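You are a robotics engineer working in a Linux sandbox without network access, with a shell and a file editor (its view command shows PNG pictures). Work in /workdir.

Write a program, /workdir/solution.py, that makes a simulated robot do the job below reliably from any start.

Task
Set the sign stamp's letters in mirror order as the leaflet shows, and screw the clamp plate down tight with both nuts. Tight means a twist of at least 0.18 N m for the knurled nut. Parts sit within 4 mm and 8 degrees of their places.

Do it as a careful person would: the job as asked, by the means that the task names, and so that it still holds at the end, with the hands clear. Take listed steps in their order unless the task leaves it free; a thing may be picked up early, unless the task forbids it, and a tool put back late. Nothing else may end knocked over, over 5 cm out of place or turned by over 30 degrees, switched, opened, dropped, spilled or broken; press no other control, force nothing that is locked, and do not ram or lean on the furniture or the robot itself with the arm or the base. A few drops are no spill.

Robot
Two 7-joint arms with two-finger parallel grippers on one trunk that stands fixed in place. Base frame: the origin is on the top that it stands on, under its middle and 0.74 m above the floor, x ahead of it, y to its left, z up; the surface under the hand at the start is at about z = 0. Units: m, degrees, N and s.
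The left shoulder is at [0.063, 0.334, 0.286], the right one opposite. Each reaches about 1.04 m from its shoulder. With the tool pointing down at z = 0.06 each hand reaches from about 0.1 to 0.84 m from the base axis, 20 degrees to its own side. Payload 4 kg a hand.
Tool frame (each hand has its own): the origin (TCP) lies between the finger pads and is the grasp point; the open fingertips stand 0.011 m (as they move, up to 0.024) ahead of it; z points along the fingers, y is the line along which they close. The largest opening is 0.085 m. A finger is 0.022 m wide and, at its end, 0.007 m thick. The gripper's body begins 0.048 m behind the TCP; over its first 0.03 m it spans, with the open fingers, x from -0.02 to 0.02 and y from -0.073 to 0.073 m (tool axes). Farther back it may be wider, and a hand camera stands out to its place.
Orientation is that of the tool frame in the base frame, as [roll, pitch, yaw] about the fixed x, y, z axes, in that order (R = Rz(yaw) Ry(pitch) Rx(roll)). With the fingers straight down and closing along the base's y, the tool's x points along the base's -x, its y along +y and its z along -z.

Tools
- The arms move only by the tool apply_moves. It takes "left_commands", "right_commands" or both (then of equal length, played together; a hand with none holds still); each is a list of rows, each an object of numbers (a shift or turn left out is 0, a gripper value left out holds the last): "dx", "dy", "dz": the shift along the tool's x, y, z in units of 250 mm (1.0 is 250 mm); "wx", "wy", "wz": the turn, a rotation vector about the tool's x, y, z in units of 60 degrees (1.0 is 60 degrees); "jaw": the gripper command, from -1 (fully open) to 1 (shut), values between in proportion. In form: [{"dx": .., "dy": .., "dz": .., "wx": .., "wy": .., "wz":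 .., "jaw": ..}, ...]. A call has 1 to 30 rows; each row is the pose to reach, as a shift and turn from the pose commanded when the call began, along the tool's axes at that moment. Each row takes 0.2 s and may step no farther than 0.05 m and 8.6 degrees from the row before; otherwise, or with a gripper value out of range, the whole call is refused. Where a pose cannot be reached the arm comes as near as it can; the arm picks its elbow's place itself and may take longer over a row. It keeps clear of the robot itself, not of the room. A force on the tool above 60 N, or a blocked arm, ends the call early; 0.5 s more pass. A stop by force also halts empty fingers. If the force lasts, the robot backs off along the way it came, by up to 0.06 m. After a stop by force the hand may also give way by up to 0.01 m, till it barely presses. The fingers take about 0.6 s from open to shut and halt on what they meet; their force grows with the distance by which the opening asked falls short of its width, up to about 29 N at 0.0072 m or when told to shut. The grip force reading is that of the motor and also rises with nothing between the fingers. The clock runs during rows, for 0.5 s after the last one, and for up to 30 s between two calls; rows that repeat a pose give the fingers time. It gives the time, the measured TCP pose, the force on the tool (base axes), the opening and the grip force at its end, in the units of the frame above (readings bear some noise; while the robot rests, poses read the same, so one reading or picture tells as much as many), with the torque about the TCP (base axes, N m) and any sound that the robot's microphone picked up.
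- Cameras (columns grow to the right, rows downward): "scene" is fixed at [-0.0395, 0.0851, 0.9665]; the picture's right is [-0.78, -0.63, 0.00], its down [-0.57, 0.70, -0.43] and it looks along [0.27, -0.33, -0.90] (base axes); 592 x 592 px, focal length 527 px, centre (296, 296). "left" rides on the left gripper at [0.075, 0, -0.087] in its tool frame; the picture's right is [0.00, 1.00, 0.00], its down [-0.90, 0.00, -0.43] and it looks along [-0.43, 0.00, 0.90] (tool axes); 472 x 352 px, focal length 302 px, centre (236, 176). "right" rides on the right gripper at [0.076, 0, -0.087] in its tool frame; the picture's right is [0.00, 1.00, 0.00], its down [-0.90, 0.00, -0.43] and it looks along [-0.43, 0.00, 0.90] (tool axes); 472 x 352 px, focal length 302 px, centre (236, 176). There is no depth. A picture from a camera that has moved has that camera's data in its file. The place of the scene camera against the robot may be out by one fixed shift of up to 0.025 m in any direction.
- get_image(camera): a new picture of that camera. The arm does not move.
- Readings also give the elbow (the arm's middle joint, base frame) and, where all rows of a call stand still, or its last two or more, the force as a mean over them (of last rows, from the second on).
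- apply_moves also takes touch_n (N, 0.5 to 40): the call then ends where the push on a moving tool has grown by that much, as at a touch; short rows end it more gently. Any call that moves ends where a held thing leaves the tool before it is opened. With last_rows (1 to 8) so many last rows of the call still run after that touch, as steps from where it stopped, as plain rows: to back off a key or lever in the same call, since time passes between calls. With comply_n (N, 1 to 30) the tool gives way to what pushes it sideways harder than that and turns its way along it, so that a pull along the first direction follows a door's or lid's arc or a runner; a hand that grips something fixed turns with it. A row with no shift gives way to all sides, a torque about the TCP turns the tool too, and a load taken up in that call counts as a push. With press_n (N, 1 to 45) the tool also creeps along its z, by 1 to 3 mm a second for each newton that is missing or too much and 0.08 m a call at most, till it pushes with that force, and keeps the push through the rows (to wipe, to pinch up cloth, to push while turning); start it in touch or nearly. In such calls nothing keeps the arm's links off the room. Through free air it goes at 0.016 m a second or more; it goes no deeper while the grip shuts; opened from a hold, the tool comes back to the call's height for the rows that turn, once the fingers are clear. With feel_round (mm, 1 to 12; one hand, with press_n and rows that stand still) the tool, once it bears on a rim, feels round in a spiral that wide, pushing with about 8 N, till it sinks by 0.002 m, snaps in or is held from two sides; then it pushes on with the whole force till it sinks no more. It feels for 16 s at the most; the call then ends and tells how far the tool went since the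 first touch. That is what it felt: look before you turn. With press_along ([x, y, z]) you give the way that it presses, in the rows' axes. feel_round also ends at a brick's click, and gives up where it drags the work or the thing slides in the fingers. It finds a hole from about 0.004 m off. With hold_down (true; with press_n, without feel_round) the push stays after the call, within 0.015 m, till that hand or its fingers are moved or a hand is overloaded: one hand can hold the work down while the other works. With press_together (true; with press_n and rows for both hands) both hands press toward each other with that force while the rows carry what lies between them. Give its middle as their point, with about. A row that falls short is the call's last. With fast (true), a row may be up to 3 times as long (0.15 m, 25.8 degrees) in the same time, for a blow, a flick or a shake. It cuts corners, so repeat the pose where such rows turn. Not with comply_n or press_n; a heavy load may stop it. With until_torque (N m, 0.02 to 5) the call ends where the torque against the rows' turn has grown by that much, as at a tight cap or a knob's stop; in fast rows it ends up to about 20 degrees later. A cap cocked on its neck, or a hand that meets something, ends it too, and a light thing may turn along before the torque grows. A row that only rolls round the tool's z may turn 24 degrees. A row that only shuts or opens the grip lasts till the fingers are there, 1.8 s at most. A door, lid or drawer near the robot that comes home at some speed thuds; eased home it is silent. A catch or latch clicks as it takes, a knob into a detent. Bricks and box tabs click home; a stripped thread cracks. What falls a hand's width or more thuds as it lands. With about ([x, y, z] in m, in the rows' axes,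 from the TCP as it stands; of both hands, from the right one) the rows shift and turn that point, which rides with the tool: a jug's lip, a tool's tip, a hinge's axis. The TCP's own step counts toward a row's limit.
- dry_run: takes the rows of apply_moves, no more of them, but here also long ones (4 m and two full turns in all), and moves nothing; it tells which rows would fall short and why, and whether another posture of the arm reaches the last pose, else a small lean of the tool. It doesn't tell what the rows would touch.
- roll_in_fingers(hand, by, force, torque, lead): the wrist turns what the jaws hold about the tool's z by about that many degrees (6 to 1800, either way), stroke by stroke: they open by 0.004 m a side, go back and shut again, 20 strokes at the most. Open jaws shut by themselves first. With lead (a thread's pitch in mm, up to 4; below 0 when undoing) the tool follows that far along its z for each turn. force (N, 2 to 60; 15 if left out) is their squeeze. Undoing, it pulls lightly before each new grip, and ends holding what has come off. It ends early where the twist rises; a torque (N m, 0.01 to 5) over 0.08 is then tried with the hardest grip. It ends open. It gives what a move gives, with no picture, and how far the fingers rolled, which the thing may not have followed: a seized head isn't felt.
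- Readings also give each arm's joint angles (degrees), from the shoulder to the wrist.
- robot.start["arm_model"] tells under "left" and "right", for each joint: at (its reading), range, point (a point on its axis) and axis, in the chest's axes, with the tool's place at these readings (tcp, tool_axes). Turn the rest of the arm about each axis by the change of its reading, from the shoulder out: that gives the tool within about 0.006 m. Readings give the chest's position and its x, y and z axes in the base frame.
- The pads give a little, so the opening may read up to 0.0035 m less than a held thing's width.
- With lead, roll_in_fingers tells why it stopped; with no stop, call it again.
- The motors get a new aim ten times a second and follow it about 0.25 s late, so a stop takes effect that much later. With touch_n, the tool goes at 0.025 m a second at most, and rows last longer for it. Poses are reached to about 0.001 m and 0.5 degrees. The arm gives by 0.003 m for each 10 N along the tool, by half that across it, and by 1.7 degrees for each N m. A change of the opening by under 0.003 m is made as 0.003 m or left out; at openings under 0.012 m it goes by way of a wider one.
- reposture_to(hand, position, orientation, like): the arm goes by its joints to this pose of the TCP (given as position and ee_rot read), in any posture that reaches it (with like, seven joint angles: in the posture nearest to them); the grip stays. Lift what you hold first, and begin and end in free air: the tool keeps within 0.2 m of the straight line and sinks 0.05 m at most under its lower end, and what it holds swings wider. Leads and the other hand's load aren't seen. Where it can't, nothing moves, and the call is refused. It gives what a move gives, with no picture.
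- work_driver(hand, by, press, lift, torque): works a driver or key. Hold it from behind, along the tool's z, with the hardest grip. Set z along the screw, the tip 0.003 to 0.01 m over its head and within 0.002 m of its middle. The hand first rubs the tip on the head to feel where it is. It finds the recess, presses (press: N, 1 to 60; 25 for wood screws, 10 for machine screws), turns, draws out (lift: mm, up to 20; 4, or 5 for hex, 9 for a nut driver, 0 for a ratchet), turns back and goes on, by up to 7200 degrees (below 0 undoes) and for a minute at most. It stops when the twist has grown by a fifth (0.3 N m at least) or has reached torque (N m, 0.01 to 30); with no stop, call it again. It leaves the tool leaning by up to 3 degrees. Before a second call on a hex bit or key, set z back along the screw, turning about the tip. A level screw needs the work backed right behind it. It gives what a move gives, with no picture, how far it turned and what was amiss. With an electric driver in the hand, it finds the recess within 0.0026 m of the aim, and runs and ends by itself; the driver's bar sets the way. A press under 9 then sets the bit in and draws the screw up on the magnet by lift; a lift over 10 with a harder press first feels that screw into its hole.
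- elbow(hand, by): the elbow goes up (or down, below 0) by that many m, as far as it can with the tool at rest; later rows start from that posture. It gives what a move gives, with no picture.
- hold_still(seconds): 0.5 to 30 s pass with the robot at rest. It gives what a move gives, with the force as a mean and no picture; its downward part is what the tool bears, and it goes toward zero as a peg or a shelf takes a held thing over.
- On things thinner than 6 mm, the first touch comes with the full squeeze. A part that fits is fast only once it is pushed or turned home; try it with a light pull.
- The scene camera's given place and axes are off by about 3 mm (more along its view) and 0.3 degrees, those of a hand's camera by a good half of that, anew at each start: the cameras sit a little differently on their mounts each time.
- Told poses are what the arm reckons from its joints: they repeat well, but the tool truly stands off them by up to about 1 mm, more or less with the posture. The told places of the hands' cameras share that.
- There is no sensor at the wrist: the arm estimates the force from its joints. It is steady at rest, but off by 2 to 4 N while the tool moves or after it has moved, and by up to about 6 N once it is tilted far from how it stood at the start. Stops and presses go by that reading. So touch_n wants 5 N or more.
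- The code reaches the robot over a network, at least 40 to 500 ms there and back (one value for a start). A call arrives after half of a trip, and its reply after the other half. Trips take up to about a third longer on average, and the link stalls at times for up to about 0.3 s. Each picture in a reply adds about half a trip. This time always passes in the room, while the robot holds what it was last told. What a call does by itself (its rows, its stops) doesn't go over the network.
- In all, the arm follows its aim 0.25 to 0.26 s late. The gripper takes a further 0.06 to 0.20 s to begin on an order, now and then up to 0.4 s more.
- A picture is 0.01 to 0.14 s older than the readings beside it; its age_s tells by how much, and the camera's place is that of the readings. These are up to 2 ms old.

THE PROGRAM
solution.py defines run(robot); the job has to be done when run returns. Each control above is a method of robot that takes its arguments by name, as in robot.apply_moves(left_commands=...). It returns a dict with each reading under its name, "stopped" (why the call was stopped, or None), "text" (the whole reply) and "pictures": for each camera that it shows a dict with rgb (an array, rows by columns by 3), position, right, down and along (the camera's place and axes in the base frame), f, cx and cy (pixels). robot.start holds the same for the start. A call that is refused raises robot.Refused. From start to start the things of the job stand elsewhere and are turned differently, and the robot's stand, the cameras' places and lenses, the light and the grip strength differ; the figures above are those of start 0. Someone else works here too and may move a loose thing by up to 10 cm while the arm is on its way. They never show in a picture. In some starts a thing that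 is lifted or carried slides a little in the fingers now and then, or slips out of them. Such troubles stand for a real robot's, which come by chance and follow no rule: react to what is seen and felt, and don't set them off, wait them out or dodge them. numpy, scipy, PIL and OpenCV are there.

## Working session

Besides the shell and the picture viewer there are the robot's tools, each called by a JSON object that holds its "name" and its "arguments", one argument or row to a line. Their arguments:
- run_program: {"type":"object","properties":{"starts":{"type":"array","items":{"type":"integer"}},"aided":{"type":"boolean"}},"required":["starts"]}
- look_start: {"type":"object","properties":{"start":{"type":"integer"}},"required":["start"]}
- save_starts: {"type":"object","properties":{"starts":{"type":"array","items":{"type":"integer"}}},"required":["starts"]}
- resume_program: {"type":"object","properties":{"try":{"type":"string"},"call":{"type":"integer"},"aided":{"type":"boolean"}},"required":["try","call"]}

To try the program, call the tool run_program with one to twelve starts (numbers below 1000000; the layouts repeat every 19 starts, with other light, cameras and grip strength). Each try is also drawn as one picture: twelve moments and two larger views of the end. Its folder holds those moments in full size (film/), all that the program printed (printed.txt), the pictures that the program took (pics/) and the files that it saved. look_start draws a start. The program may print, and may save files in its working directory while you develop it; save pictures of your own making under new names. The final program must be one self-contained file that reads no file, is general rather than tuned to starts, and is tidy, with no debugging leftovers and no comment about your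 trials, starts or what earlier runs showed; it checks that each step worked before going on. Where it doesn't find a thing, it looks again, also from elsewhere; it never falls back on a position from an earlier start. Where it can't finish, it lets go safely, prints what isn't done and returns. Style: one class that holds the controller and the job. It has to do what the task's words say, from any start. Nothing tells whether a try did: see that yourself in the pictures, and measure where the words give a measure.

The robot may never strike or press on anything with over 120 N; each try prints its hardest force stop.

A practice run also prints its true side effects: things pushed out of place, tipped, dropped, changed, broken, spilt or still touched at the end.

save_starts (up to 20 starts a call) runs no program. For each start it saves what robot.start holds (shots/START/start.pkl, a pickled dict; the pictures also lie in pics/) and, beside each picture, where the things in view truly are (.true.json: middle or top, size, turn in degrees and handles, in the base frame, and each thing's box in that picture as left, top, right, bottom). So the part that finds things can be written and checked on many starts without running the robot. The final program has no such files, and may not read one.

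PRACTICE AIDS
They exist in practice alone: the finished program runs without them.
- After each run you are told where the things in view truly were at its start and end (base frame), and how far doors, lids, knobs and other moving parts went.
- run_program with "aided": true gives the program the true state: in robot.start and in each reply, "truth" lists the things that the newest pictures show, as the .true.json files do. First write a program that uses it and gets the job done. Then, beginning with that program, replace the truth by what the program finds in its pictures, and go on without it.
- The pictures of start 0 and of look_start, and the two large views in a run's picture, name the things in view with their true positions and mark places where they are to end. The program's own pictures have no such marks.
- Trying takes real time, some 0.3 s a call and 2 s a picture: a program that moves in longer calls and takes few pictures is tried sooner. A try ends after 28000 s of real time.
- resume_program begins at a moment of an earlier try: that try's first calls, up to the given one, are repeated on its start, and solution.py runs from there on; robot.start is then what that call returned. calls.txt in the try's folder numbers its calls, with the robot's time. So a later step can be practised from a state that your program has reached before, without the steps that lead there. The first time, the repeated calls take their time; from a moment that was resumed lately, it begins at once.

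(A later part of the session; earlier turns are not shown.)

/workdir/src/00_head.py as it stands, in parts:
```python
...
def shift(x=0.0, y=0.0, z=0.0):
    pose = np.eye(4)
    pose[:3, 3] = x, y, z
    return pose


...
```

```bash
cd /workdir && cat src/20_plan.py src/30_look.py
```

```text
    # ---------------------------------------------------------------- reach and clearance

    @staticmethod
    def joints_for(hand, pose):
        """The joint angles that give a tool pose with the elbow straight up."""
        mirror = np.diag([1, SIDE[hand], 1, 1])
        pose = mirror @ pose @ mirror
        x, y, z = pose[:3, 3] - WRIST_TO_TCP * pose[:3, 2] - SHOULDER["left"]
        bend = np.arccos(np.clip((x * x + y * y + z * z - UPPER_ARM ** 2 - FOREARM ** 2) / (2 * UPPER_ARM * FOREARM), -1, 1))
        pitch = np.arctan2(np.hypot(x, y), z) - np.arctan2(FOREARM * np.sin(bend), UPPER_ARM + FOREARM * np.cos(bend))
        swing, pitch, bend = np.degrees([np.arctan2(y, x), pitch, bend])
        wrist = turn("y", -pitch - bend) @ turn("z", -swing) @ pose @ turn("z", 180)
        twist = (np.degrees(np.arctan2(wrist[1, 2], wrist[0, 2])) + 90) % 180 - 90
        wrist = turn("z", -twist) @ wrist
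        nod, roll = np.degrees([np.arctan2(wrist[0, 2], wrist[2, 2]), np.arctan2(wrist[1, 0], wrist[1, 1])])
        return np.array([-swing, pitch, 0, bend, twist, nod, roll])

    @staticmethod
    def to_polar(hand, pose):
        """A tool pose as the wrist's bearing and distance from the arm's base, the height, the roll and two leans."""
        x, y, _ = pose[:3, 3] - WRIST_TO_TCP * pose[:3, 2] - SHOULDER[hand]
        bearing = np.degrees(np.arctan2(y, x))
        local = turn("z", -bearing) @ pose @ DOWN
        axis = np.cross([0, 0, 1], local[:3, 2])
        lean = axis / max(norm(axis), 1e-9) * lean_of(local)
        roll = yaw_of(from_vector(np.r_[0, 0, 0, -lean]) @ local)
        return np.array([bearing, np.hypot(x, y), pose[2, 3], roll, lean[0], lean[1]])

    @staticmethod
    def from_polar(hand, polar):
        bearing, radius, height, roll = np.moveaxis(np.atleast_2d(polar)[:, :4], 1, 0)
        lean = np.tile(np.eye(4), (len(roll), 1, 1))
        lean[:, :3, :3] = Rotation.from_rotvec(np.radians(np.c_[np.atleast_2d(polar)[:, 4:], 0 * roll])).as_matrix()
        swing = turn("z", bearing)
        poses = swing @ lean @ turn("z", roll) @ DOWN
        poses[:, :3, 3] = SHOULDER[hand] + radius[:, None] * swing[:, :3, 0] + WRIST_TO_TCP * poses[:, :3, 2]
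        poses[:, 2, 3] = height
        return poses

    @staticmethod
    def in_reach(hand, poses):
        distance = norm(poses[:, :3, 3] - WRIST_TO_TCP * poses[:, :3, 2] - SHOULDER[hand], axis=1)
        return bool(np.all((distance > WRIST_REACH[0]) & (distance < WRIST_REACH[1])))

    def attainable(self, hand, poses):
        """Whether the arm's joints allow a short straight move through these poses."""
        if not self.in_reach(hand, poses):
            return False
        joints = self.joints_for(hand, poses[-1])
        return abs(joints[0]) < 150 and abs(joints[5]) < 112 and abs(self.to_polar(hand, poses[-1])[3]) < ROLL_RANGE

    @staticmethod
    def fingertip(opening):
        """How far the fingertips stand ahead of the TCP."""
        return 0.011 + np.sqrt(0.057 ** 2 - (min(opening, FULL_OPENING) / 2 - 0.0046) ** 2) - 0.043

    def hand_balls(self, opening):
        """Balls (x, y, z, radius) in the tool frame that together cover the hand."""
        tip, inner = self.fingertip(opening), opening / 2
        balls = [(0, 0, -0.066, 0.024), (0, 0, -0.1, 0.04), (0, 0, -0.13, 0.042), (0.05, 0, -0.115, 0.018), (0.079, 0, -0.1, 0.023)]
        balls += [(0, 0, z, 0.048) for z in (-0.17, -0.21, -0.25, -0.29)]
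        balls += [(0.056, y, -0.17, 0.027) for y in (-0.026, 0, 0.026)]
        for side in (-1, 1):
            balls += [(x, side * (inner + 0.0035), tip - 0.004, 0.004) for x in (-0.007, 0, 0.007)]
            balls += [(x, side * (inner + 0.005), tip - z, 0.006) for x in (-0.005, 0.005) for z in (0.013, 0.024)]
            balls += [(x, side * (inner + 0.009), tip - 0.037, 0.01) for x in (-0.005, 0.005)]
            balls += [(x, side * (inner + 0.018), tip - 0.055, 0.014) for x in (-0.006, 0.006)]
            balls += [(0, side * (0.4 * inner + 0.04), -0.062, 0.016), (0, side * 0.052, -0.088, 0.016)]
        return np.array(balls)

    @staticmethod
    def load_balls(kind, grip):
        if kind == "stamp":
            balls = [(x, y, 0.005, 0.006) for x in (-0.005, 0.005) for y in (-0.01, 0.01)] + [(0, 0, z, 0.013) for z in (0.015, 0.026)]
        elif kind == "nut":
            balls = [(0.008 * np.cos(a), 0.008 * np.sin(a), 0.005, 0.005) for a in np.arange(6) * np.pi / 3]
        else:
            balls = [(x, y, 0.008, 0.008) for x in np.linspace(-0.108, 0.108, 12) for y in (-0.033, -0.011, 0.011, 0.033)]
        balls = np.array(balls)
        return np.c_[carry(grip, balls[:, :3]), balls[:, 3]]

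    def solids(self, ignore=()):
        """The boxes of all things that are neither held nor to be ignored."""
        skipped = [id(thing) for thing in (*ignore, *self.held.values())]
        return [(thing.pose @ pose, half) for thing in self.things if id(thing) not in skipped for pose, half in SOLIDS[thing.kind]]

    def rods(self, hand):
        """The mast, both arm bases and the other arm, as rods with round ends."""
        rods = list(MAST_RODS)
        for shoulder in SHOULDER.values():
            rods += [(shoulder * [1, 1, 0], shoulder, 0.054), (shoulder - [0, 0, 0.02], shoulder, 0.08)]
        other = self.other(hand)
        if other in self.idle:
            pose, elbow = self.tool(other), self.state[other + "_elbow"]
            wrist = pose[:3, 3] - WRIST_TO_TCP * pose[:3, 2]
            rods += [(SHOULDER[other], elbow, 0.065), (elbow, wrist, 0.065), (wrist, pose[:3, 3] - 0.06 * pose[:3, 2], 0.095)]
        return rods

    @staticmethod
    def other(hand):
        return "left" if hand == "right" else "right"

    def gaps(self, hand, poses, balls, ignore=()):
        """For each tool pose, the least gap between the balls and everything known to stand about.

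        Unrecognised clutter is known only by a generous hull, so a slight overlap with it still counts as a small gap.
        """
        points, radii = carry(np.asarray(poses), balls[:, :3]), balls[:, 3]
        low, high = points.min(axis=(0, 1)) - 0.09, points.max(axis=(0, 1)) + 0.09
        gap = np.minimum(points[..., 2] - radii + 0.012, 0.04)
        for pose, half in self.solids(ignore) + [MAST_BOX]:
            if norm(np.clip(pose[:3, 3], low, high) - pose[:3, 3]) < norm(half):
                beyond = abs((points - pose[:3, 3]) @ pose[:3, :3]) - half
                gap = np.minimum(gap, norm(np.maximum(beyond, 0), axis=-1) + np.minimum(beyond.max(axis=-1), 0) - radii)
        for start, end, radius in self.rods(hand):
            offset, axis = points - start, np.subtract(end, start)
            along = np.clip(offset @ axis / (axis @ axis), 0, 1)
            gap = np.minimum(gap, norm(offset - along[..., None] * axis, axis=-1) - radius - radii)
        if self.clutter is not None:
            cells = np.moveaxis((points - MAP_CORNER) / MAP_CELL - 0.5, -1, 0)
            free = ndimage.map_coordinates(self.clutter, cells, order=1, mode="nearest") - radii
            gap = np.minimum(gap, np.maximum(free, 0.003 + 0.06 * free))
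        return gap.min(axis=1)

    # ---------------------------------------------------------------- travel

    def sweep(self, hand, stops):
        """Poses, one a row, that swing about the arm's base through stops in polar form."""
        poses = []
        for start, end in zip(stops, stops[1:]):
            probe = self.from_polar(hand, np.linspace(start, end, 9))
            steps = to_vector(inv(probe[:-1]) @ probe[1:])
            count = int(8 * max(norm(steps[:, :3], axis=1).max() / 0.044, norm(steps[:, 3:], axis=1).max() / 8.0)) + 1
            poses.extend(self.from_polar(hand, np.linspace(start, end, count + 1)[1:]))
        return np.array(poses)

    def routes(self, hand, goal, opening):
        """Ways to the goal that keep the hand and its load clear, the shorter and safer first."""
        here, load = self.tool(hand), self.held[hand]
        start, end = self.to_polar(hand, here), self.to_polar(hand, goal)
        wound = -SIDE[hand] * self.state[hand + "_joint angles"][6]
        if abs(start[3]) > 140 and abs(wound) > 60 and start[3] * wound < 0:
            start[3] += 360 * np.sign(wound)
        balls = np.vstack([self.hand_balls(width) for width in {self.opening(hand), opening or self.opening(hand)}]
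                          + ([self.load_balls(load.kind, load.grip)] if load else []))
        wanted = min(0.011, self.gaps(hand, [here, goal], balls).min() - 0.002)
        detours = [[start, end]]
        for size in np.linspace(0.15, 1, 90):
            vias = np.array([start, end]) + np.sort(self.random.uniform(-0.6, 0.6, 2)).clip(0)[::-1, None] * np.array([end - start, start - end])
            vias += size * self.random.uniform(-1, 1, (2, 6)) * [18, 0.14, 0, 50, 0, 0]
            vias[:, 2] += size * self.random.uniform(0, 0.25)
            vias[:, 3] = vias[:, 3].clip(-ROLL_RANGE, ROLL_RANGE)
            vias[:, 4:] *= self.random.uniform(1 - size, 1)
            detours.append([start, *vias, end])
        tight = []
        for stops in detours:
            poses = self.sweep(hand, stops)
            if self.in_reach(hand, poses[len(poses) // 8:]):
                halfway = (poses + np.concatenate([[here], poses[:-1]])) / 2
                gap = self.gaps(hand, np.concatenate([poses, halfway]), balls).min()
                if gap >= wanted:
                    yield poses
                elif gap > min(0.002, wanted):
                    tight.append((gap, poses))
        yield from (poses for _, poses in sorted(tight, key=lambda way: -way[0]))

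    def travel(self, hand, goal, opening=None, onward=None):
        """Takes the hand through free air to the goal, provided that it could go straight on from there to onward."""
        if self.other(hand) not in self.idle:
            self.park(self.other(hand))
        return self.fly(hand, goal, opening, onward)

    def fly(self, hand, goal, opening=None, onward=None):
        for attempt in range(2):
            if attempt or abs(self.state[hand + "_joint angles"][2]) > 55:
                self.reposture(hand, self.tool(hand))
            for poses in itertools.islice(self.routes(hand, goal, opening), 2):
                if self.can_follow(hand, poses if onward is None else [*poses, onward]):
                    return self.play(hand, [*poses, goal], opening) is None
        return False

    def park(self, hand):
        """Stands a hand high on its own side, out of the other's way."""
        roll = np.clip(self.to_polar(hand, self.tool(hand))[3], -100, 100)
        for bearing in (42, 60, 20):
            if self.fly(hand, self.from_polar(hand, [SIDE[hand] * bearing, 0.3, 0.32, roll, 0, 0])[0]):
                break
        self.idle.add(hand)

    # ---------------------------------------------------------------- pictures

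    def look(self, camera):
        return self.view_of(camera, self.robot.get_image(camera=camera)["pictures"][camera])

    def view_of(self, camera, picture):
        """A picture with its camera's data and its pixels sorted by colour, judged against the green of the table."""
        told = shift(*picture["position"])
        told[:3, :3] = Rotation.from_matrix(np.transpose([picture["right"], picture["down"], picture["along"]])).as_matrix()
        rgb = np.asarray(picture["rgb"], np.float32)
        red, green, blue = np.moveaxis(np.log(cv2.GaussianBlur(rgb, (0, 0), 0.8) + 4), -1, 0)
        warm, cool = red - green, blue - green
        self.learn_tint(camera, warm[green > 4.2], cool[green > 4.2])
        tint = self.table_tint.get(camera, (0, -0.03, -0.18))
        warm, cool = warm - tint[1], cool - tint[2]
        table = (warm > -0.07) & (warm + 0.4 * abs(cool) < 0.085) & (cool < 0.07) & (green > 3.3)
        light = green - (np.percentile(green[table], 70) if table.mean() > 0.03 else 4.95)
        grey = (cool > 0.045) & (warm < 0.22) & (warm > -0.03)
        r, g, b = np.moveaxis(rgb * np.exp([-tint[1], 0, -tint[2]]).astype(np.float32), -1, 0)
        view = SimpleNamespace(
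            camera=camera, told=told, focal=picture["f"], centre=np.array([picture["cx"], picture["cy"]]), size=rgb.shape[1::-1],
            table=table, bright=grey & (light > -0.38), dark=grey & (light < -0.25),
            paper=(warm > 0.1) & (warm < 0.25) & (cool > -0.09) & (cool < 0.08) & (light > -0.45),
            wood=(warm > 0.13) & (warm < 0.42) & (cool < -0.07) & (cool > -0.48),
            brass=(warm > -0.05) & (warm < 0.65) & (cool < -0.12 - 1.35 * np.clip(warm, 0.05, 0.35)),
            red=(warm > 0.55) & (cool > -0.5), redness=np.clip((r - 1.3 * g - 0.5 * np.maximum(0.7 * g - b, 0)) / (r + 12), 0, 0.5),
            signal=np.dstack([(r + g + b) / 3, 1.6 * (r - g), 0.9 * (g - b)]), fingers=[])
        if camera in SIDE:
            view.tool, opening = self.tool(camera), self.opening(camera)
            tip = self.fingertip(opening)
            for side in (-1, 1):
                near = side * opening / 2
                parts = [box((-0.012, 0.012), (near - side * 0.0005, near + side * 0.011), (tip - 0.04, tip + 0.001)),
                         box((-0.016, 0.016), (near + side * 0.003, near + side * 0.024), (tip - 0.06, tip - 0.032)),
                         box((-0.021, 0.021), (near * 0.5 + side * 0.004, side * 0.075), (-0.1, tip - 0.05))]
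                view.fingers += [(view.tool @ pose, half) for pose, half in parts]
        return view

    def learn_tint(self, camera, warm, cool):
        """Takes the greenest common colour of a camera's pictures as that of the table."""
        counts = ndimage.uniform_filter(np.histogram2d(warm, cool, 45, [(-0.3, 0.15), (-0.45, 0.0)])[0], 3) * 9
        peaks = np.argwhere((counts == ndimage.maximum_filter(counts, 7)) & (counts > 3000))
        if len(peaks):
            i, j = peaks[0]
            near = (abs(warm + 0.295 - 0.01 * i) < 0.03) & (abs(cool + 0.445 - 0.01 * j) < 0.04)
            found, known = (near.sum(), np.median(warm[near]), np.median(cool[near])), self.table_tint.get(camera)
            if known is None or found[1] < known[1] - 0.05 or (found[0] > known[0] and found[1] < known[1] + 0.05):
                self.table_tint[camera] = found

    def eye(self, view):
        return view.told @ self.mount.get(view.camera, np.eye(4))

    def project(self, view, points, eye=None):
        eye = self.eye(view) if eye is None else eye
        local = (np.asarray(points) - eye[:3, 3]) @ eye[:3, :3]
        return view.centre + view.focal * local[..., :2] / np.maximum(local[..., 2:], 1e-4)

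    def on_level(self, view, pixel, height):
        """Where the ray through a pixel meets a level plane."""
        eye = self.eye(view)
        ray = eye[:3, :3] @ np.r_[(np.asarray(pixel) - view.centre) / view.focal, 1]
        return eye[:3, 3] + ray * (height - eye[2, 3]) / min(ray[2], -1e-3)

    def pixel_size(self, view, point):
        return norm(self.eye(view)[:3, 3] - point) / view.focal

    @staticmethod
    def sample(layer, pixels, smooth=cv2.INTER_LINEAR):
        """The values of a picture layer at rows and columns of pixel places; zero outside it."""
        places = np.clip(pixels - 0.5, -9, 9999).astype(np.float32)
        return cv2.remap(layer.astype(np.float32, copy=False), places[..., 0], places[..., 1], smooth)

    def in_sight(self, view, points, boxes=(), border=3):
        """Which points lie inside the picture and behind neither the fingers nor these boxes."""
        pixels, eye = self.project(view, points), self.eye(view)[:3, 3]
        seen = np.all((pixels > border) & (pixels < np.subtract(view.size, border)), axis=-1)
        for pose, half in (*view.fingers, *boxes):
            start, ray = (points - pose[:3, 3]) @ pose[:3, :3], (eye - points) @ pose[:3, :3] + 1e-9
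            near, far = (1e-4 - half - start) / ray, (half - 1e-4 - start) / ray
            seen &= np.maximum(np.minimum(near, far).max(axis=-1), 0) >= np.maximum(near, far).min(axis=-1)
        return seen

    # ---------------------------------------------------------------- fitting a part's edges

    @staticmethod
    def prism(corners, bottom, top, spacing, role="solid"):
        """Points on the edges of an upright prism, whose corners run with the solid on their left.

        A row holds the point, the edge's direction, the normals of the two faces that meet there, the offset to the
        edge across the wall, and a role: 1 for a pocket, whose rim shows only above a wall in sight, 2 for a glyph.
        """
        corners, up, mark = np.array(corners, float), np.array([0, 0, 1.0]), {"pocket": 1, "glyph": 2}.get(role, 0)
        sides = np.c_[np.roll(corners, -1, axis=0) - corners, np.zeros(len(corners))]
        along = sides / norm(sides, axis=1, keepdims=True)
        outward, rows = np.cross(along, up), []
        for k, corner in enumerate(corners):
            count = max(int(norm(sides[k]) / spacing), 1)
            for point in np.r_[corner, 0] + sides[k] * (np.arange(count)[:, None] + 0.5) / count:
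                rows.append(np.r_[point + top * up, along[k], outward[k], up, (bottom - top) * up, mark])
                if role != "rim":
                    rows.append(np.r_[point + bottom * up, along[k], outward[k], -up, (top - bottom) * up, mark])
            if role == "solid" and len(corners) == 4:
                for height in np.arange(bottom + spacing, top - spacing / 2, spacing):
                    rows.append(np.r_[corner, height, up, outward[k], outward[k - 1], 0, 0, 0, mark])
        return np.array(rows)

    def outline(self, kind, glyph=None):
        """The edge points of a kind of part, in its own frame."""
        def oblong(length, width, y=0.0):
            return np.array([(-1, -1), (1, -1), (1, 1), (-1, 1)]) * [length / 2, width / 2] + [0, y]

        def circle(radius, count):
            return radius * turn("z", np.arange(count) * 360 / count)[:, :2, 0]

        if (kind, glyph) not in self.outlines:
            if kind == "stamp":
                foot = self.prism(oblong(STAMP_WIDTH, FOOT_DEPTH), 0, FOOT_TOP, 0.002)
                parts = [foot[(foot[:, 2] < FOOT_TOP) | (abs(foot[:, 1]) > STAMP_DEPTH / 2)]]
                body = self.prism(oblong(STAMP_WIDTH, STAMP_DEPTH), FOOT_TOP, STAMP_BODY, 0.002)
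                parts += [body[body[:, 2] > FOOT_TOP]]
                parts += [self.prism(ring, STAMP_BODY, STAMP_TOP, 0.0015, "glyph") for ring in self.glyph_rings(glyph)]
            elif kind == "nut":
                parts = [self.prism(circle(NUT_RADIUS - 0.0003, 36), 0, NUT_THICK, 1),
                         self.prism(circle(NUT_BORE, 24)[::-1], 0, NUT_THICK, 1, "rim")]
            elif kind == "bed":
                parts = [self.prism(oblong(BED_LENGTH, BED_WIDTH), 0, BED_TOP, 0.004)]
                parts += [self.prism(oblong(POCKET_LENGTH, POCKET_WIDTH, y)[::-1], POCKET_FLOOR, BED_TOP, 0.004, "pocket") for y, _ in ROWS]
            else:
                parts = [self.prism(oblong(PLATE_LENGTH, PLATE_WIDTH), 0, PLATE_THICK, 0.004)]
                parts += [self.prism(oblong(WINDOW_LENGTH, WINDOW_WIDTH, y)[::-1], 0, PLATE_THICK, 0.004, "window") for y, _ in ROWS]
            self.outlines[kind, glyph] = np.vstack(parts)
        return self.outlines[kind, glyph]

    @staticmethod
    def glyph_rings(glyph):
        return [np.array(ring.split(), float).reshape(-1, 2) * 1e-4 for ring in GLYPHS.get(glyph, ())]

    def match_edges(self, view, edges, pose, reach, boxes):
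        """For the edge points in sight: the points, the pixels where the picture shows them, the directions across, and how clearly."""
        ray = carry(inv(pose), [self.eye(view)[:3, 3]]) - edges[:, :3]
        wall, face = (ray * edges[:, 6:9]).sum(axis=1) > 0, (ray * edges[:, 9:12]).sum(axis=1) > 0
        points, role = carry(pose, edges[:, :3]), edges[:, 15]
        pixels = self.project(view, points)
        along = self.project(view, points + 1e-4 * edges[:, 3:6] @ pose[:3, :3].T) - pixels
        along /= norm(along, axis=1, keepdims=True) + 1e-12
        across = along[:, ::-1] * [-1, 1]
        width = abs(((self.project(view, points + edges[:, 12:15] @ pose[:3, :3].T) - pixels) * across).sum(axis=1))
        plain = ~(wall & (width < 2.5) & (edges[:, 14] != 0))
        keep = np.select([role == 2, role == 1], [wall != face, wall & plain], (wall | face) & plain) & self.in_sight(view, points, boxes)
        pixels, along, across, role = pixels[keep], along[keep], across[keep], role[keep]
        if not keep.any():
            return edges[keep, :3], pixels, across, np.zeros(0)
        steps = np.arange(-reach - 1, reach + 1.01, 0.5)
        places = pixels[:, None] + steps[:, None] * across[:, None]
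        profile = sum(self.sample(view.signal, places + k * along[:, None], cv2.INTER_CUBIC) for k in (-0.8, 0, 0.8)) / 3
        slope = profile[:, 2:] - profile[:, :-2]
        slope = np.where(role[:, None] == 2, norm(slope[..., :2], axis=2), norm(slope, axis=2))
        peaks = (slope[:, 1:-1] >= slope[:, :-2]) & (slope[:, 1:-1] > slope[:, 2:])
        merit = peaks * slope[:, 1:-1] * np.exp(-0.7 * (steps[2:-2] / reach) ** 2)
        best, each = merit.argmax(axis=1) + 1, np.arange(len(pixels))
        before, top, after = slope[each, best - 1], slope[each, best], slope[each, best + 1]
        offset = steps[best + 1] + np.clip(0.25 * (before - after) / np.minimum(before - 2 * top + after, -1e-6), -0.5, 0.5)
        clarity = np.clip((top / (3 + 0.04 * profile[each, best + 1, 0]) - 0.6), 0, 1) * (merit.max(axis=1) > 0)
        return edges[keep, :3], pixels + offset[:, None] * across, across, clarity

    def fit(self, views, thing, guess, spread, reaches=(5, 3, 2, 1.5), others=(), calibrate=False):
        """Moves a part from a guessed pose, by about spread in each of its six freedoms, till its edges lie on those in the views.

        Gives the pose, the share of edge points that found an edge, and their number. With calibrate, the camera's mount is fitted too.
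        """
        edges, camera = self.outline(thing.kind, getattr(thing, "glyph", None)), views[0].camera
        scale = np.r_[np.maximum(spread, 1e-7), [0.003, 0.003, 0.003, 0.3, 0.3, 0.3] * calibrate]
        mount, guessed = self.mount[camera], np.zeros(len(scale))

        def posed(values):
            return guess @ from_vector(values[:6] * scale[:6])

        def errors(values, matches):
            pose, change = posed(values), from_vector(values[6:] * scale[6:]) if calibrate else None
            return np.concatenate([
                ((self.project(view, carry(pose, points), view.told @ mount @ change if calibrate else None) - pixels) * across).sum(axis=1)
                for view, (points, pixels, across, _) in zip(views, matches)])

        for reach in reaches:
            pose = posed(guessed)
            boxes = [*others, *[(pose @ part, half) for part, half in OPAQUE.get(thing.kind, ())]]
            matches = [self.match_edges(view, edges, pose, reach, boxes) for view in views]
            clarity = np.concatenate([match[3] for match in matches])
            if len(clarity) < 12:
                return guess, 0.0, len(clarity)
            for tolerance in (0.6 * reach, 0.4 * reach, 0.3 * reach):
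                error = errors(guessed, matches)
                slopes = np.array([errors(guessed + step, matches) - error for step in 1e-3 * np.eye(len(scale))]) / 1e-3
                weighted = slopes * clarity / (1 + (error / tolerance) ** 2) ** 2
                guessed -= np.linalg.solve(weighted @ slopes.T + np.eye(len(scale)), weighted @ error + guessed)
            if calibrate:
                self.mount[camera] = mount @ from_vector(guessed[6:] * scale[6:])
        return posed(guessed), float(np.mean(clarity * (abs(errors(guessed, matches)) < 1))), len(clarity)
```

```bash
cd /workdir && cat dev/collect.py dev/data.py dev/show.py dev/m.py dev/build.sh
```

```text
import pickle,time
class Dev(SignStamp):
    def pic(s,h,tag):
        r=s.robot.get_image(camera=h); p=dict(r['pictures'][h]); p.update(tag=tag,hand=h,truth=r.get('truth'),state={k:v for k,v in s.state.items() if k not in('pictures','truth','text','arm_model')}); s.pics.append(p)
        for t in r.get('truth') or []:
            k=(t['name'],tuple(t['centre']))
            if k in s.known: continue
            s.known[k]=t; n=t['name']; x,y,z=t['centre']
            kind='stamp' if 'stamp' in n else 'nut' if n=='knurled nut' else 'bed' if n=='type bed' else 'plate' if n=='clamp plate' else 'leaflet' if n=='leaflet' and t['size'][0]>.4 else None
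            if kind: s.things.append(SimpleNamespace(kind=kind,name=n,pose=flat(x,y,t['yaw'],.014 if kind=='plate' else 0)@shift(y=-.0965 if kind=='leaflet' else 0)))
            else: s.things.append(SimpleNamespace(kind='rest',name=n,pose=flat(x,y,t['yaw'],t['foot_top_z'][1]-.014))) if 'rest' in n or 'peg' in n else None
    def can_follow(s,h,poses):
        ok=super().can_follow(h,poses)
        if not ok:
            picks=np.unique(np.linspace(0,len(poses)-1,30).round().astype(int))
            try: r={k:v for k,v in s.robot.dry_run(**{h+'_commands':s.rows(h,np.asarray(poses)[picks])}).items() if 'short' in k}
            except Exception as e: r=e
            s.log.append('  DRY n=%d %s -> %s %s'%(len(poses),s.to_polar(h,s.tool(h)).round(2),s.to_polar(h,poses[-1]).round(2),str(r)[-150:]))
        return ok
    def go(s,h,T,tag,**o):
        t=s.state['t'];c=time.process_time(); ok=s.travel(h,T,**o); e=to_vector(inv(T)@s.tool(h))
        s.log.append('%s %s %s dt %.1f cpu %.2f err %s j %s'%(tag,h,ok,s.state['t']-t,time.process_time()-c,(e*[1e3,1e3,1e3,1,1,1]).round(1),np.round(s.state[h+'_joint angles'])))
        if ok: s.pic(h,tag)
        return ok
def run(robot):
    s=Dev(robot); s.pics=[]; np.set_printoptions(suppress=True,linewidth=200); s.known={}; s.log=[]
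    try:
        for h in ('left','right'): s.pic(h,'start')
        for h in ('left','right'):
            g=SIDE[h]
            for b,r in ((-72,.22),(-45,.36),(-15,.36),(25,.28),(75,.18)):
                s.go(h,s.from_polar(h,[g*b,r,.3,0,0,0])[0]@shift(z=-WRIST_TO_TCP)@turn('y',12)@shift(z=WRIST_TO_TCP),'survey',opening=.085)
        bed=[t for t in s.things if t.kind=='bed'][0]
        for h in ('right','left'):
            T=shift(*bed.pose[:2,3],.17)@DOWN; p=s.to_polar(h,T)
            sg=np.sign(s.to_polar(h,s.tool(h))[3]); p[3]=110*sg; p[1]=max(p[1],.25); s.travel(h,s.from_polar(h,p)[0],.085)
            for roll in (110,0,-110): p[3]=roll*sg; s.reposture(h,s.from_polar(h,p)[0]); s.pic(h,'calib')
            for t in s.things:
                if t.kind not in('stamp','nut','plate'): continue
                if getattr(t,'done',0): continue
                for spin in sorted((0,180),key=lambda a:abs(s.to_polar(h,t.pose@turn('z',a)@DOWN)[3])):
                    G=t.pose@turn('z',spin)@shift(.002,0,.041 if t.kind=='stamp' else .026)@DOWN; H=shift(z=.06+.04*(t.kind=='plate'))@G; w=.043 if t.kind=='stamp' else .085 if t.kind=='plate' else .05
                    P=s.line(H,G,.01)
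                    if s.attainable(h,P) and s.gaps(h,P,s.hand_balls(w),[t]).min()>.002 and s.go(h,H,t.name,opening=w,onward=G): t.done=1; break
        print([t.name for t in s.things if t.kind in('stamp','nut','plate') and not getattr(t,'done',0)])
    finally:
        pickle.dump(s.pics,open('views.pkl','wb')); open('log.txt','w').write('\n'.join(s.log))
import sys,pickle,glob,json; sys.path.insert(0,'/workdir/dev')
from job import *
np.set_printoptions(precision=3,suppress=True,linewidth=200)
LAY=json.load(open('/workdir/dev/layouts.json'))
def sets(pat='/workdir/runs/01[2-4]*'):
    for d in sorted(glob.glob(pat)):
        s=int(d.split('start')[1]); yield s,pickle.load(open(d+'/views.pkl','rb')),LAY[str(s%19)]
def tpose(t): return flat(*t['centre'][:2],t['yaw'],t['foot_top_z'][0])
class Fake:
    def __init__(s,st): s.start=st
def job_for(V):
    J=SignStamp(Fake(V[0]['state'])); W=[]
    for k in range(2):
        W=[]
        for v in V:
            J.state=v['state']; w=J.view_of(v['hand'],v); w.tag=v['tag']; w.rgb=v['rgb']; W.append(w)
    return J,W
NS=SimpleNamespace
LEVEL=lambda a,b:[a,a,0,0,0,b]
def calibrate(J,W,L,show=False):
    out=[]
    for h in SIDE:
        c=[w for w in W if w.tag=='calib' and w.camera==h]
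        p,sup,n=J.fit(c,NS(kind='bed'),tpose(L[0]),LEVEL(.005,3),(6,4,3,2,2,1.5,1.5),calibrate=True); out.append(p)
        if show: print(h,(to_vector(J.mount[h])*[1e3,1e3,1e3,1,1,1]).round(2),(to_vector(inv(tpose(L[0]))@p)*[1e3,1e3,1e3,1,1,1]).round(2),round(sup,2),n)
    return out
def draw(J,w,thing,pose,zoom=3,half=None,others=()):
    e=J.outline(thing.kind,getattr(thing,'glyph',None)); P,px,ac,cl=J.match_edges(w,e,pose,1.5,[*others,*[(pose@a,b) for a,b in OPAQUE.get(thing.kind,())]])
    im=cv2.resize(w.rgb[...,::-1],None,fx=zoom,fy=zoom,interpolation=cv2.INTER_CUBIC)
    for u,m,c in zip(J.project(w,carry(pose,P)),px,cl): cv2.circle(im,tuple(((u*zoom-.5)*16).astype(int).tolist()),14,(255,0,0) if c>.3 and norm(u-m)<1 else (0,255,255),-1,cv2.LINE_AA,4)
    if half:
        c=(J.project(w,carry(pose,[[0,0,e[:,2].max()/2]]))[0]*zoom).astype(int); im=cv2.getRectSubPix(im,(half*2*zoom,half*2*zoom),(float(c[0]),float(c[1])))
    return im
def sheet(ims,cols,name='a'):
    ims=list(ims)
    while len(ims)%cols: ims.append(ims[0]*0)
    cv2.imwrite(f'/workdir/dev/{name}.png',np.vstack([np.hstack(ims[i:i+cols]) for i in range(0,len(ims),cols)]))
import sys,pickle,cv2,numpy as np
def show(V,idx,cols=3,scale=1.3,out='dev/a.png'):
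    ims=[]
    for i in idx:
        im=V[i]['rgb'][...,::-1]; im=cv2.resize(im,(int(472*scale),int(352*scale)),interpolation=cv2.INTER_CUBIC)
        cv2.putText(im,f"{i} {V[i].get('tag','')}",(4,14),0,.5,(255,255,0),1); ims.append(im)
    while len(ims)%cols: ims.append(np.zeros_like(ims[0]))
    cv2.imwrite(out,np.vstack([np.hstack(ims[i:i+cols]) for i in range(0,len(ims),cols)]))
if __name__=='__main__':
    V=pickle.load(open(sys.argv[1]+'/views.pkl','rb'))
    if len(sys.argv)==2: print([(i,v.get('tag')) for i,v in enumerate(V)])
    else: show(V,eval(sys.argv[2]),int(sys.argv[3]),float(sys.argv[4]))
import sys,cv2,numpy as np
fs=sys.argv[3:]; cols=int(sys.argv[1]); s=float(sys.argv[2])
ims=[cv2.resize(cv2.imread(f),None,fx=s,fy=s,interpolation=cv2.INTER_AREA if s<1 else cv2.INTER_CUBIC) for f in fs]
H=max(i.shape[0] for i in ims);W=max(i.shape[1] for i in ims)
ims=[cv2.copyMakeBorder(i,0,H-i.shape[0],0,W-i.shape[1],0) for i in ims]
while len(ims)%cols: ims.append(ims[0]*0)
cv2.imwrite('dev/a.png',np.vstack([np.hstack(ims[i:i+cols]) for i in range(0,len(ims),cols)]))
#!/bin/bash
# build.sh [debug-file] : solution.py = src + optional debug tail
cd /workdir; cat src/[0-9]*.py > dev/job.py; cat dev/job.py "$@" > solution.py; python -m py_compile solution.py
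```

View /workdir/start0/pics/000_scene.png

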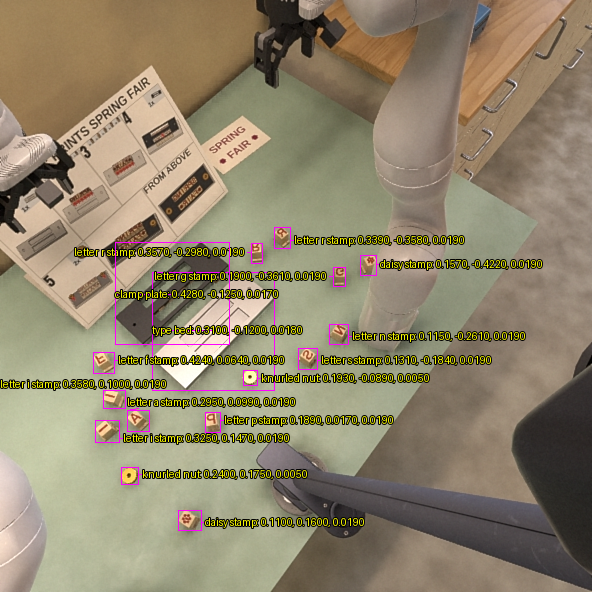

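```bash
cd /workdir && python dev/show.py runs/014_start2 && python dev/show.py runs/014_start2 "list(range(0,12))" 4 0.85 && cat dev/lay.py | head -40; cat dev/t3.py dev/t4.py; python -c "
import json
L=json.load(open('dev/layouts.json'))
for t in L['2']: print({k:t[k] for k in t if k in ('name','centre','size','yaw','foot_top_z')})
"
```

```text
[(0, 'start'), (1, 'start'), (2, 'survey'), (3, 'survey'), (4, 'survey'), (5, 'survey'), (6, 'survey'), (7, 'survey'), (8, 'survey'), (9, 'survey'), (10, 'survey'), (11, 'survey'), (12, 'calib'), (13, 'calib'), (14, 'calib'), (15, 'letter s stamp'), (16, 'letter p stamp'), (17, 'letter i stamp'), (18, 'letter n stamp'), (19, 'letter g stamp'), (20, 'letter a stamp'), (21, 'letter i stamp'), (22, 'letter r stamp'), (23, 'daisy stamp'), (24, 'clamp plate'), (25, 'calib'), (26, 'calib'), (27, 'calib'), (28, 'letter r stamp'), (29, 'daisy stamp'), (30, 'letter f stamp'), (31, 'knurled nut'), (32, 'knurled nut')]
import json,cv2,numpy as np
L=json.load(open('dev/layouts.json'))
S=380
def P(x,y): return (int((0.62-y)*S),int((0.72-x)*S))
ims=[]
for k in range(19):
    im=np.full((int(.82*S),int(1.24*S),3),255,np.uint8)
    for t in L[str(k)]:
        a=np.radians(t['yaw']); ex=np.array([np.cos(a),np.sin(a)]); ey=np.array([-ex[1],ex[0]]); c=np.array(t['centre'][:2]); w,h=t['size'][:2]
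        pts=np.array([P(*(c+ex*w/2*i+ey*h/2*j)) for i,j in((1,1),(1,-1),(-1,-1),(-1,1))])
        col=(0,0,200) if 'stamp' in t['name'] else (0,160,220) if 'nut' in t['name'] else (90,90,90)
        cv2.polylines(im,[pts],True,col,1)
        if 'stamp' in t['name']: cv2.line(im,P(*c),P(*(c+ey*.025)),col,1); cv2.putText(im,t['name'].split()[-2][0],(P(*c)[0]+6,P(*c)[1]+10),0,.35,(0,0,0))
    for b in((0.06,.33),(.06,-.33),(0,0)): cv2.circle(im,P(*b),int(.046*S),(200,0,0),1)
    for b in((0.06,.33),(.06,-.33)): cv2.circle(im,P(*b),int(.235*S),(255,200,200),1)
    cv2.putText(im,str(k),(4,16),0,.6,(0,0,0)); cv2.rectangle(im,(0,0),im.shape[1::-1],(0,0,0)); ims.append(im)
ims.append(ims[0]*0)
cv2.imwrite('dev/b.png',np.vstack([np.hstack(ims[i:i+4]) for i in range(0,20,4)]))
from data import *
import collections
acc=collections.defaultdict(list); N=260; res=1e-4
u=(np.arange(N)+.5-N/2)*res; G=np.stack(np.broadcast_arrays(u[None],-u[:,None],0.037),-1)
for s,V,L in sets():
    J,W=job_for(V); calibrate(J,W,L)
    for w in W:
        if w.tag in('survey','start'): continue
        for t in L:
            if 'stamp' not in t['name']: continue
            T=tpose(t); ray=J.eye(w)[:3,3]-T[:3,3]-[0,0,.037]
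            if norm(ray)>.24 or ray[2]/norm(ray)<.78 or not J.in_sight(w,carry(T,[[x,y,.037] for x in(-.012,.012) for y in(-.012,.012)])).all(): continue
            p,sup,n=J.fit([w],NS(kind='stamp'),T,LEVEL(.003,4),(3,2,1.5))
            if sup<.82: continue
            g=J.sample(w.rgb[...,1],J.project(w,carry(p,G)),cv2.INTER_CUBIC); r=J.sample(w.rgb[...,0],J.project(w,carry(p,G)),cv2.INTER_CUBIC)
            rd=J.sample(w.redness,J.project(w,carry(p,G)))
            core=rd[40:220,45:215]; m=core>.35; gi=g[40:220,45:215]
            lo,hi=np.median(gi[m]),np.median(gi[core<.03]); f=np.clip((hi-g)/(hi-lo),0,1.3)
            f=np.minimum(f,1)*(cv2.dilate((rd>.2).astype(np.uint8),np.ones((13,13)))>0)
            name=t['name'].split()[-2]; name=name.upper() if len(name)==1 else name
            d=(inv(p)[:3,:3]@ray); d=-d[:2]/d[2]*.002
            acc[name].append((f,d))
            if name in('I','N','daisy'): acc[name].append((f[::-1,::-1],-d))
pickle.dump(dict(acc),open('glyphs.pkl','wb')); print({k:len(v) for k,v in acc.items()})
from data import *
acc=pickle.load(open('glyphs.pkl','rb')); N=260; ims=[]; out={}
for k,v in acc.items():
    # the silhouette is the top outline smeared by d; keep only the unsmeared side by eroding along d
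    fs=[]
    for f,d in v:
        sh=lambda a:ndimage.shift(f,(d[1]*1e4*a,-d[0]*1e4*a),order=1)
        fs.append(np.minimum(f,sh(-1)))
    alt=[np.minimum(f,ndimage.shift(f,(d[1]*1e4,-d[0]*1e4),order=1)) for f,d in v]
    a,b=np.median(fs,0),np.median(alt,0); m=a if np.std(fs,0).mean()<np.std(alt,0).mean() else b
    print(k,np.std(fs,0).mean().round(3),np.std(alt,0).mean().round(3))
    im=cv2.resize((m*255).astype(np.uint8),None,fx=1.5,fy=1.5); im=cv2.cvtColor(im,8)//2+60
    for i in range(-12,13,2):
        p=int((130+i*10)*1.5); cv2.line(im,(p,0),(p,390),(0,120,0) if i else (0,255,0),1); cv2.line(im,(0,p),(390,p),(0,120,0) if i else (0,255,0),1)
    cs,h=cv2.findContours((m>.5).astype(np.uint8),cv2.RETR_CCOMP,cv2.CHAIN_APPROX_NONE)
    for c in cs:
        if cv2.contourArea(c)<150: continue
        p=cv2.approxPolyDP(c,2.2,True)[:,0]; cv2.polylines(im,[((p+.5)*1.5).astype(int)],True,(0,0,255),1); out.setdefault(k,[]).append(np.c_[p[:,0]-129.5,129.5-p[:,1]].round().astype(int).tolist())
    ims.append(im)
sheet(ims,5)
for k in out: print(k,[' '.join('%d,%d'%tuple(q) for q in r) for r in out[k]])
{'name': 'type bed', 'centre': [0.298, 0.048, 0.018], 'size': [0.244, 0.09, 0.037], 'yaw': -89.0, 'foot_top_z': [0.0, 0.037]}
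{'name': 'letter s stamp', 'centre': [0.356, -0.243, 0.019], 'size': [0.02, 0.03, 0.037], 'yaw': 25.0, 'foot_top_z': [0.0, 0.037]}
{'name': 'letter p stamp', 'centre': [0.173, 0.16, 0.019], 'size': [0.02, 0.03, 0.037], 'yaw': -26.0, 'foot_top_z': [0.0, 0.037]}
{'name': 'letter r stamp', 'centre': [0.121, -0.164, 0.019], 'size': [0.02, 0.03, 0.037], 'yaw': -121.0, 'foot_top_z': [0.0, 0.037]}
{'name': 'letter i stamp', 'centre': [0.321, 0.266, 0.019], 'size': [0.02, 0.03, 0.037], 'yaw': -94.0, 'foot_top_z': [0.0, 0.037]}
{'name': 'letter n stamp', 'centre': [0.308, -0.17, 0.019], 'size': [0.02, 0.03, 0.037], 'yaw': 1.0, 'foot_top_z': [0.0, 0.037]}
{'name': 'letter g stamp', 'centre': [0.107, 0.094, 0.019], 'size': [0.02, 0.03, 0.037], 'yaw': -10.0, 'foot_top_z': [0.0, 0.037]}
{'name': 'daisy stamp', 'centre': [0.453, 0.34, 0.019], 'size': [0.02, 0.03, 0.037], 'yaw': -163.0, 'foot_top_z': [0.0, 0.037]}
{'name': 'letter f stamp', 'centre': [0.485, 0.274, 0.019], 'size': [0.02, 0.03, 0.037], 'yaw': 137.0, 'foot_top_z': [0.0, 0.037]}
{'name': 'letter a stamp', 'centre': [0.411, 0.247, 0.019], 'size': [0.02, 0.03, 0.037], 'yaw': -85.0, 'foot_top_z': [0.0, 0.037]}
{'name': 'letter i stamp', 'centre': [0.195, 0.227, 0.019], 'size': [0.02, 0.03, 0.037], 'yaw': 50.0, 'foot_top_z': [0.0, 0.037]}
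{'name': 'letter r stamp', 'centre': [0.433, -0.177, 0.019], 'size': [0.02, 0.03, 0.037], 'yaw': 160.0, 'foot_top_z': [0.0, 0.037]}
{'name': 'daisy stamp', 'centre': [0.185, -0.108, 0.019], 'size': [0.02, 0.03, 0.037], 'yaw': 22.0, 'foot_top_z': [0.0, 0.037]}
{'name': 'clamp plate', 'centre': [0.418, 0.028, 0.017], 'size': [0.232, 0.082, 0.006], 'yaw': -92.0, 'foot_top_z': [0.014, 0.02]}
{'name': 'knurled nut', 'centre': [0.3, 0.451, 0.005], 'size': [0.026, 0.026, 0.01], 'yaw': 6.0, 'foot_top_z': [0.0, 0.01]}
{'name': 'knurled nut', 'centre': [0.2, -0.31, 0.005], 'size': [0.026, 0.026, 0.01], 'yaw': -98.0, 'foot_top_z': [0.0, 0.01]}
```

View /workdir/dev/a.png

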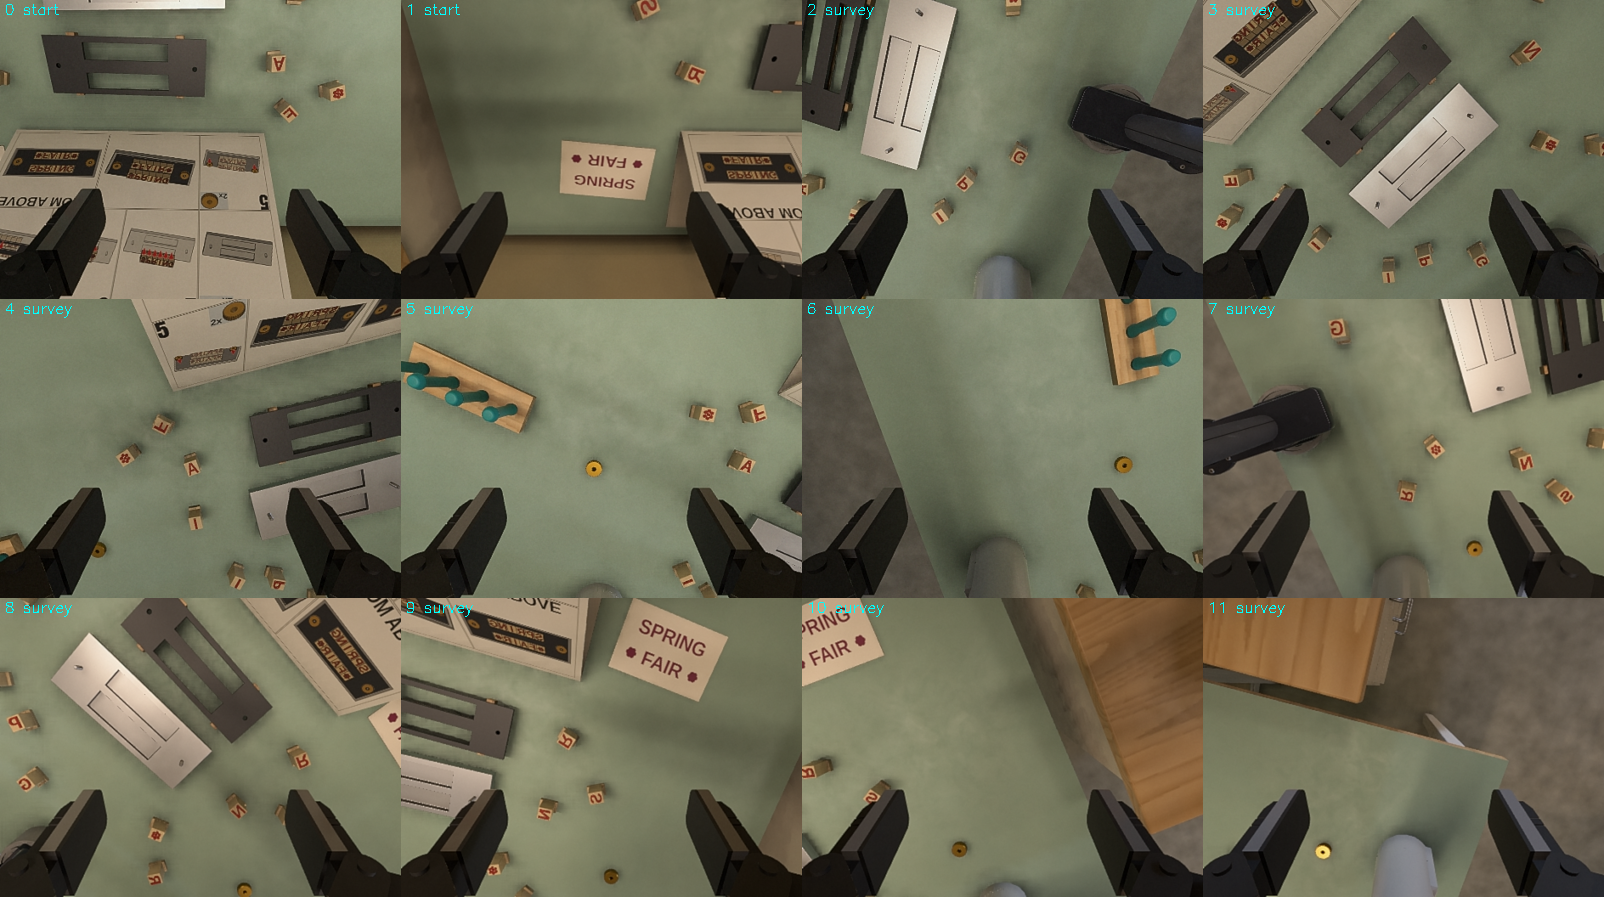

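```bash
cd /workdir && cat > dev/t5.py <<'EOF'
import pickle,cv2,numpy as np
from scipy import ndimage
G={
"S":["-44 82 -62 64 -66 46 -36 42 -20 59 8 62 26 57 33 44 22 29 -36 11 -56 2 -70 -14 -74 -34 -69 -62 -50 -80 -18 -89 26 -88 54 -76 67 -61 74 -42 44 -36 28 -55 2 -62 -20 -59 -38 -48 -39 -34 -22 -20 28 -6 56 8 67 30 66 54 56 70 38 83 10 89 -14 89"],
"N":["-75 -89 -38 -89 43 40 43 -89 75 -89 75 89 38 89 -43 -40 -43 89 -75 89"],
"G":["12 88 -22 89 -44 82 -64 68 -74 46 -44 36 -36 50 -22 58 6 60 28 50 41 32 46 0 42 -26 26 -51 6 -60 -22 -58 -46 -45 -46 -24 -9 -24 -9 4 -80 4 -79 -60 -58 -76 -28 -88 2 -90 34 -82 56 -66 73 -38 79 -4 76 26 66 54 52 71 36 82"],
"I":["-18 -89 18 -89 18 89 -18 89"],
"R":["78 89 -20 89 -46 82 -62 68 -70 46 -68 20 -54 -4 -34 -17 -77 -89 -38 -89 2 -22 43 -22 43 -89 78 -89","-30 50 -16 59 43 59 43 8 -16 9 -30 20 -34 35"],
"F":["-65 89 -65 60 28 60 28 5 -62 5 -62 -24 28 -24 28 -89 64 -89 64 89"],
"P":["-58 76 -72 56 -75 28 -68 4 -56 -12 -34 -24 -10 -27 35 -27 35 -89 70 -89 70 89 -16 89 -40 85","35 60 35 3 -16 3 -33 15 -38 33 -31 51 -12 60"],
"A":["-20 89 -79 -89 -45 -89 -31 -44 31 -44 45 -89 79 -89 20 89","0 55 -22 -16 22 -16"],
}
# daisy from six round petals
import itertools
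acc=pickle.load(open('dev/glyphs.pkl','rb')); ims=[]
a=np.radians(np.arange(0,360,15)); 
def rad(t):
    t=(t+30)%60-30; t=np.radians(t); c,r=50,29
    return c*np.cos(t)+np.sqrt(max(r*r-(c*np.sin(t))**2,0))
G['daisy']=[' '.join('%d %d'%(round(rad(t)*np.cos(np.radians(t))),round(rad(t)*np.sin(np.radians(t)))) for k in range(6) for t in (k*60-30,k*60-18,k*60,k*60+18))]
out={}
for k,v in acc.items():
    fs=[np.minimum(f,ndimage.shift(f,(-d[1]*1e4,d[0]*1e4),order=1)) for f,d in v]
    alt=[np.minimum(f,ndimage.shift(f,(d[1]*1e4,-d[0]*1e4),order=1)) for f,d in v]
    m=np.median(fs,0) if np.std(fs,0).mean()<np.std(alt,0).mean() else np.median(alt,0)
    im=cv2.cvtColor(cv2.resize((m*255).astype(np.uint8),None,fx=1.2,fy=1.2),8)//2+60
    out[k]=[]
    for i,r in enumerate(G[k]):
        p=np.array(r.split(),float).reshape(-1,2); area=np.sum(p[:,0]*np.roll(p[:,1],-1)-p[:,1]*np.roll(p[:,0],-1))
        if (area>0)!=(i==0): p=p[::-1]
        out[k].append(' '.join('%d'%q for q in p.ravel()))
        cv2.polylines(im,[(np.c_[130+p[:,0],130-p[:,1]]*1.2).astype(int)],True,(0,0,255),1)
    ims.append(im)
ims.append(ims[0]*0)
cv2.imwrite('dev/a.png',np.vstack([np.hstack(ims[:5]),np.hstack(ims[5:])]))
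pickle.dump(out,open('dev/glyph_out.pkl','wb')); print(out)
EOF
python dev/t5.py
```

```text
{'S': ['-44 82 -62 64 -66 46 -36 42 -20 59 8 62 26 57 33 44 22 29 -36 11 -56 2 -70 -14 -74 -34 -69 -62 -50 -80 -18 -89 26 -88 54 -76 67 -61 74 -42 44 -36 28 -55 2 -62 -20 -59 -38 -48 -39 -34 -22 -20 28 -6 56 8 67 30 66 54 56 70 38 83 10 89 -14 89'], 'N': ['-75 -89 -38 -89 43 40 43 -89 75 -89 75 89 38 89 -43 -40 -43 89 -75 89'], 'G': ['12 88 -22 89 -44 82 -64 68 -74 46 -44 36 -36 50 -22 58 6 60 28 50 41 32 46 0 42 -26 26 -51 6 -60 -22 -58 -46 -45 -46 -24 -9 -24 -9 4 -80 4 -79 -60 -58 -76 -28 -88 2 -90 34 -82 56 -66 73 -38 79 -4 76 26 66 54 52 71 36 82'], 'daisy': ['50 -29 69 -22 79 0 69 22 50 29 54 48 40 68 15 71 0 58 -15 71 -39 68 -54 48 -50 29 -69 22 -79 0 -69 -22 -50 -29 -54 -48 -40 -68 -15 -71 0 -58 15 -71 40 -68 54 -48'], 'I': ['-18 -89 18 -89 18 89 -18 89'], 'R': ['78 89 -20 89 -46 82 -62 68 -70 46 -68 20 -54 -4 -34 -17 -77 -89 -38 -89 2 -22 43 -22 43 -89 78 -89', '-30 50 -16 59 43 59 43 8 -16 9 -30 20 -34 35'], 'F': ['-65 89 -65 60 28 60 28 5 -62 5 -62 -24 28 -24 28 -89 64 -89 64 89'], 'P': ['-58 76 -72 56 -75 28 -68 4 -56 -12 -34 -24 -10 -27 35 -27 35 -89 70 -89 70 89 -16 89 -40 85', '35 60 35 3 -16 3 -33 15 -38 33 -31 51 -12 60'], 'A': ['-20 89 -79 -89 -45 -89 -31 -44 31 -44 45 -89 79 -89 20 89', '22 -16 -22 -16 0 55']}
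```

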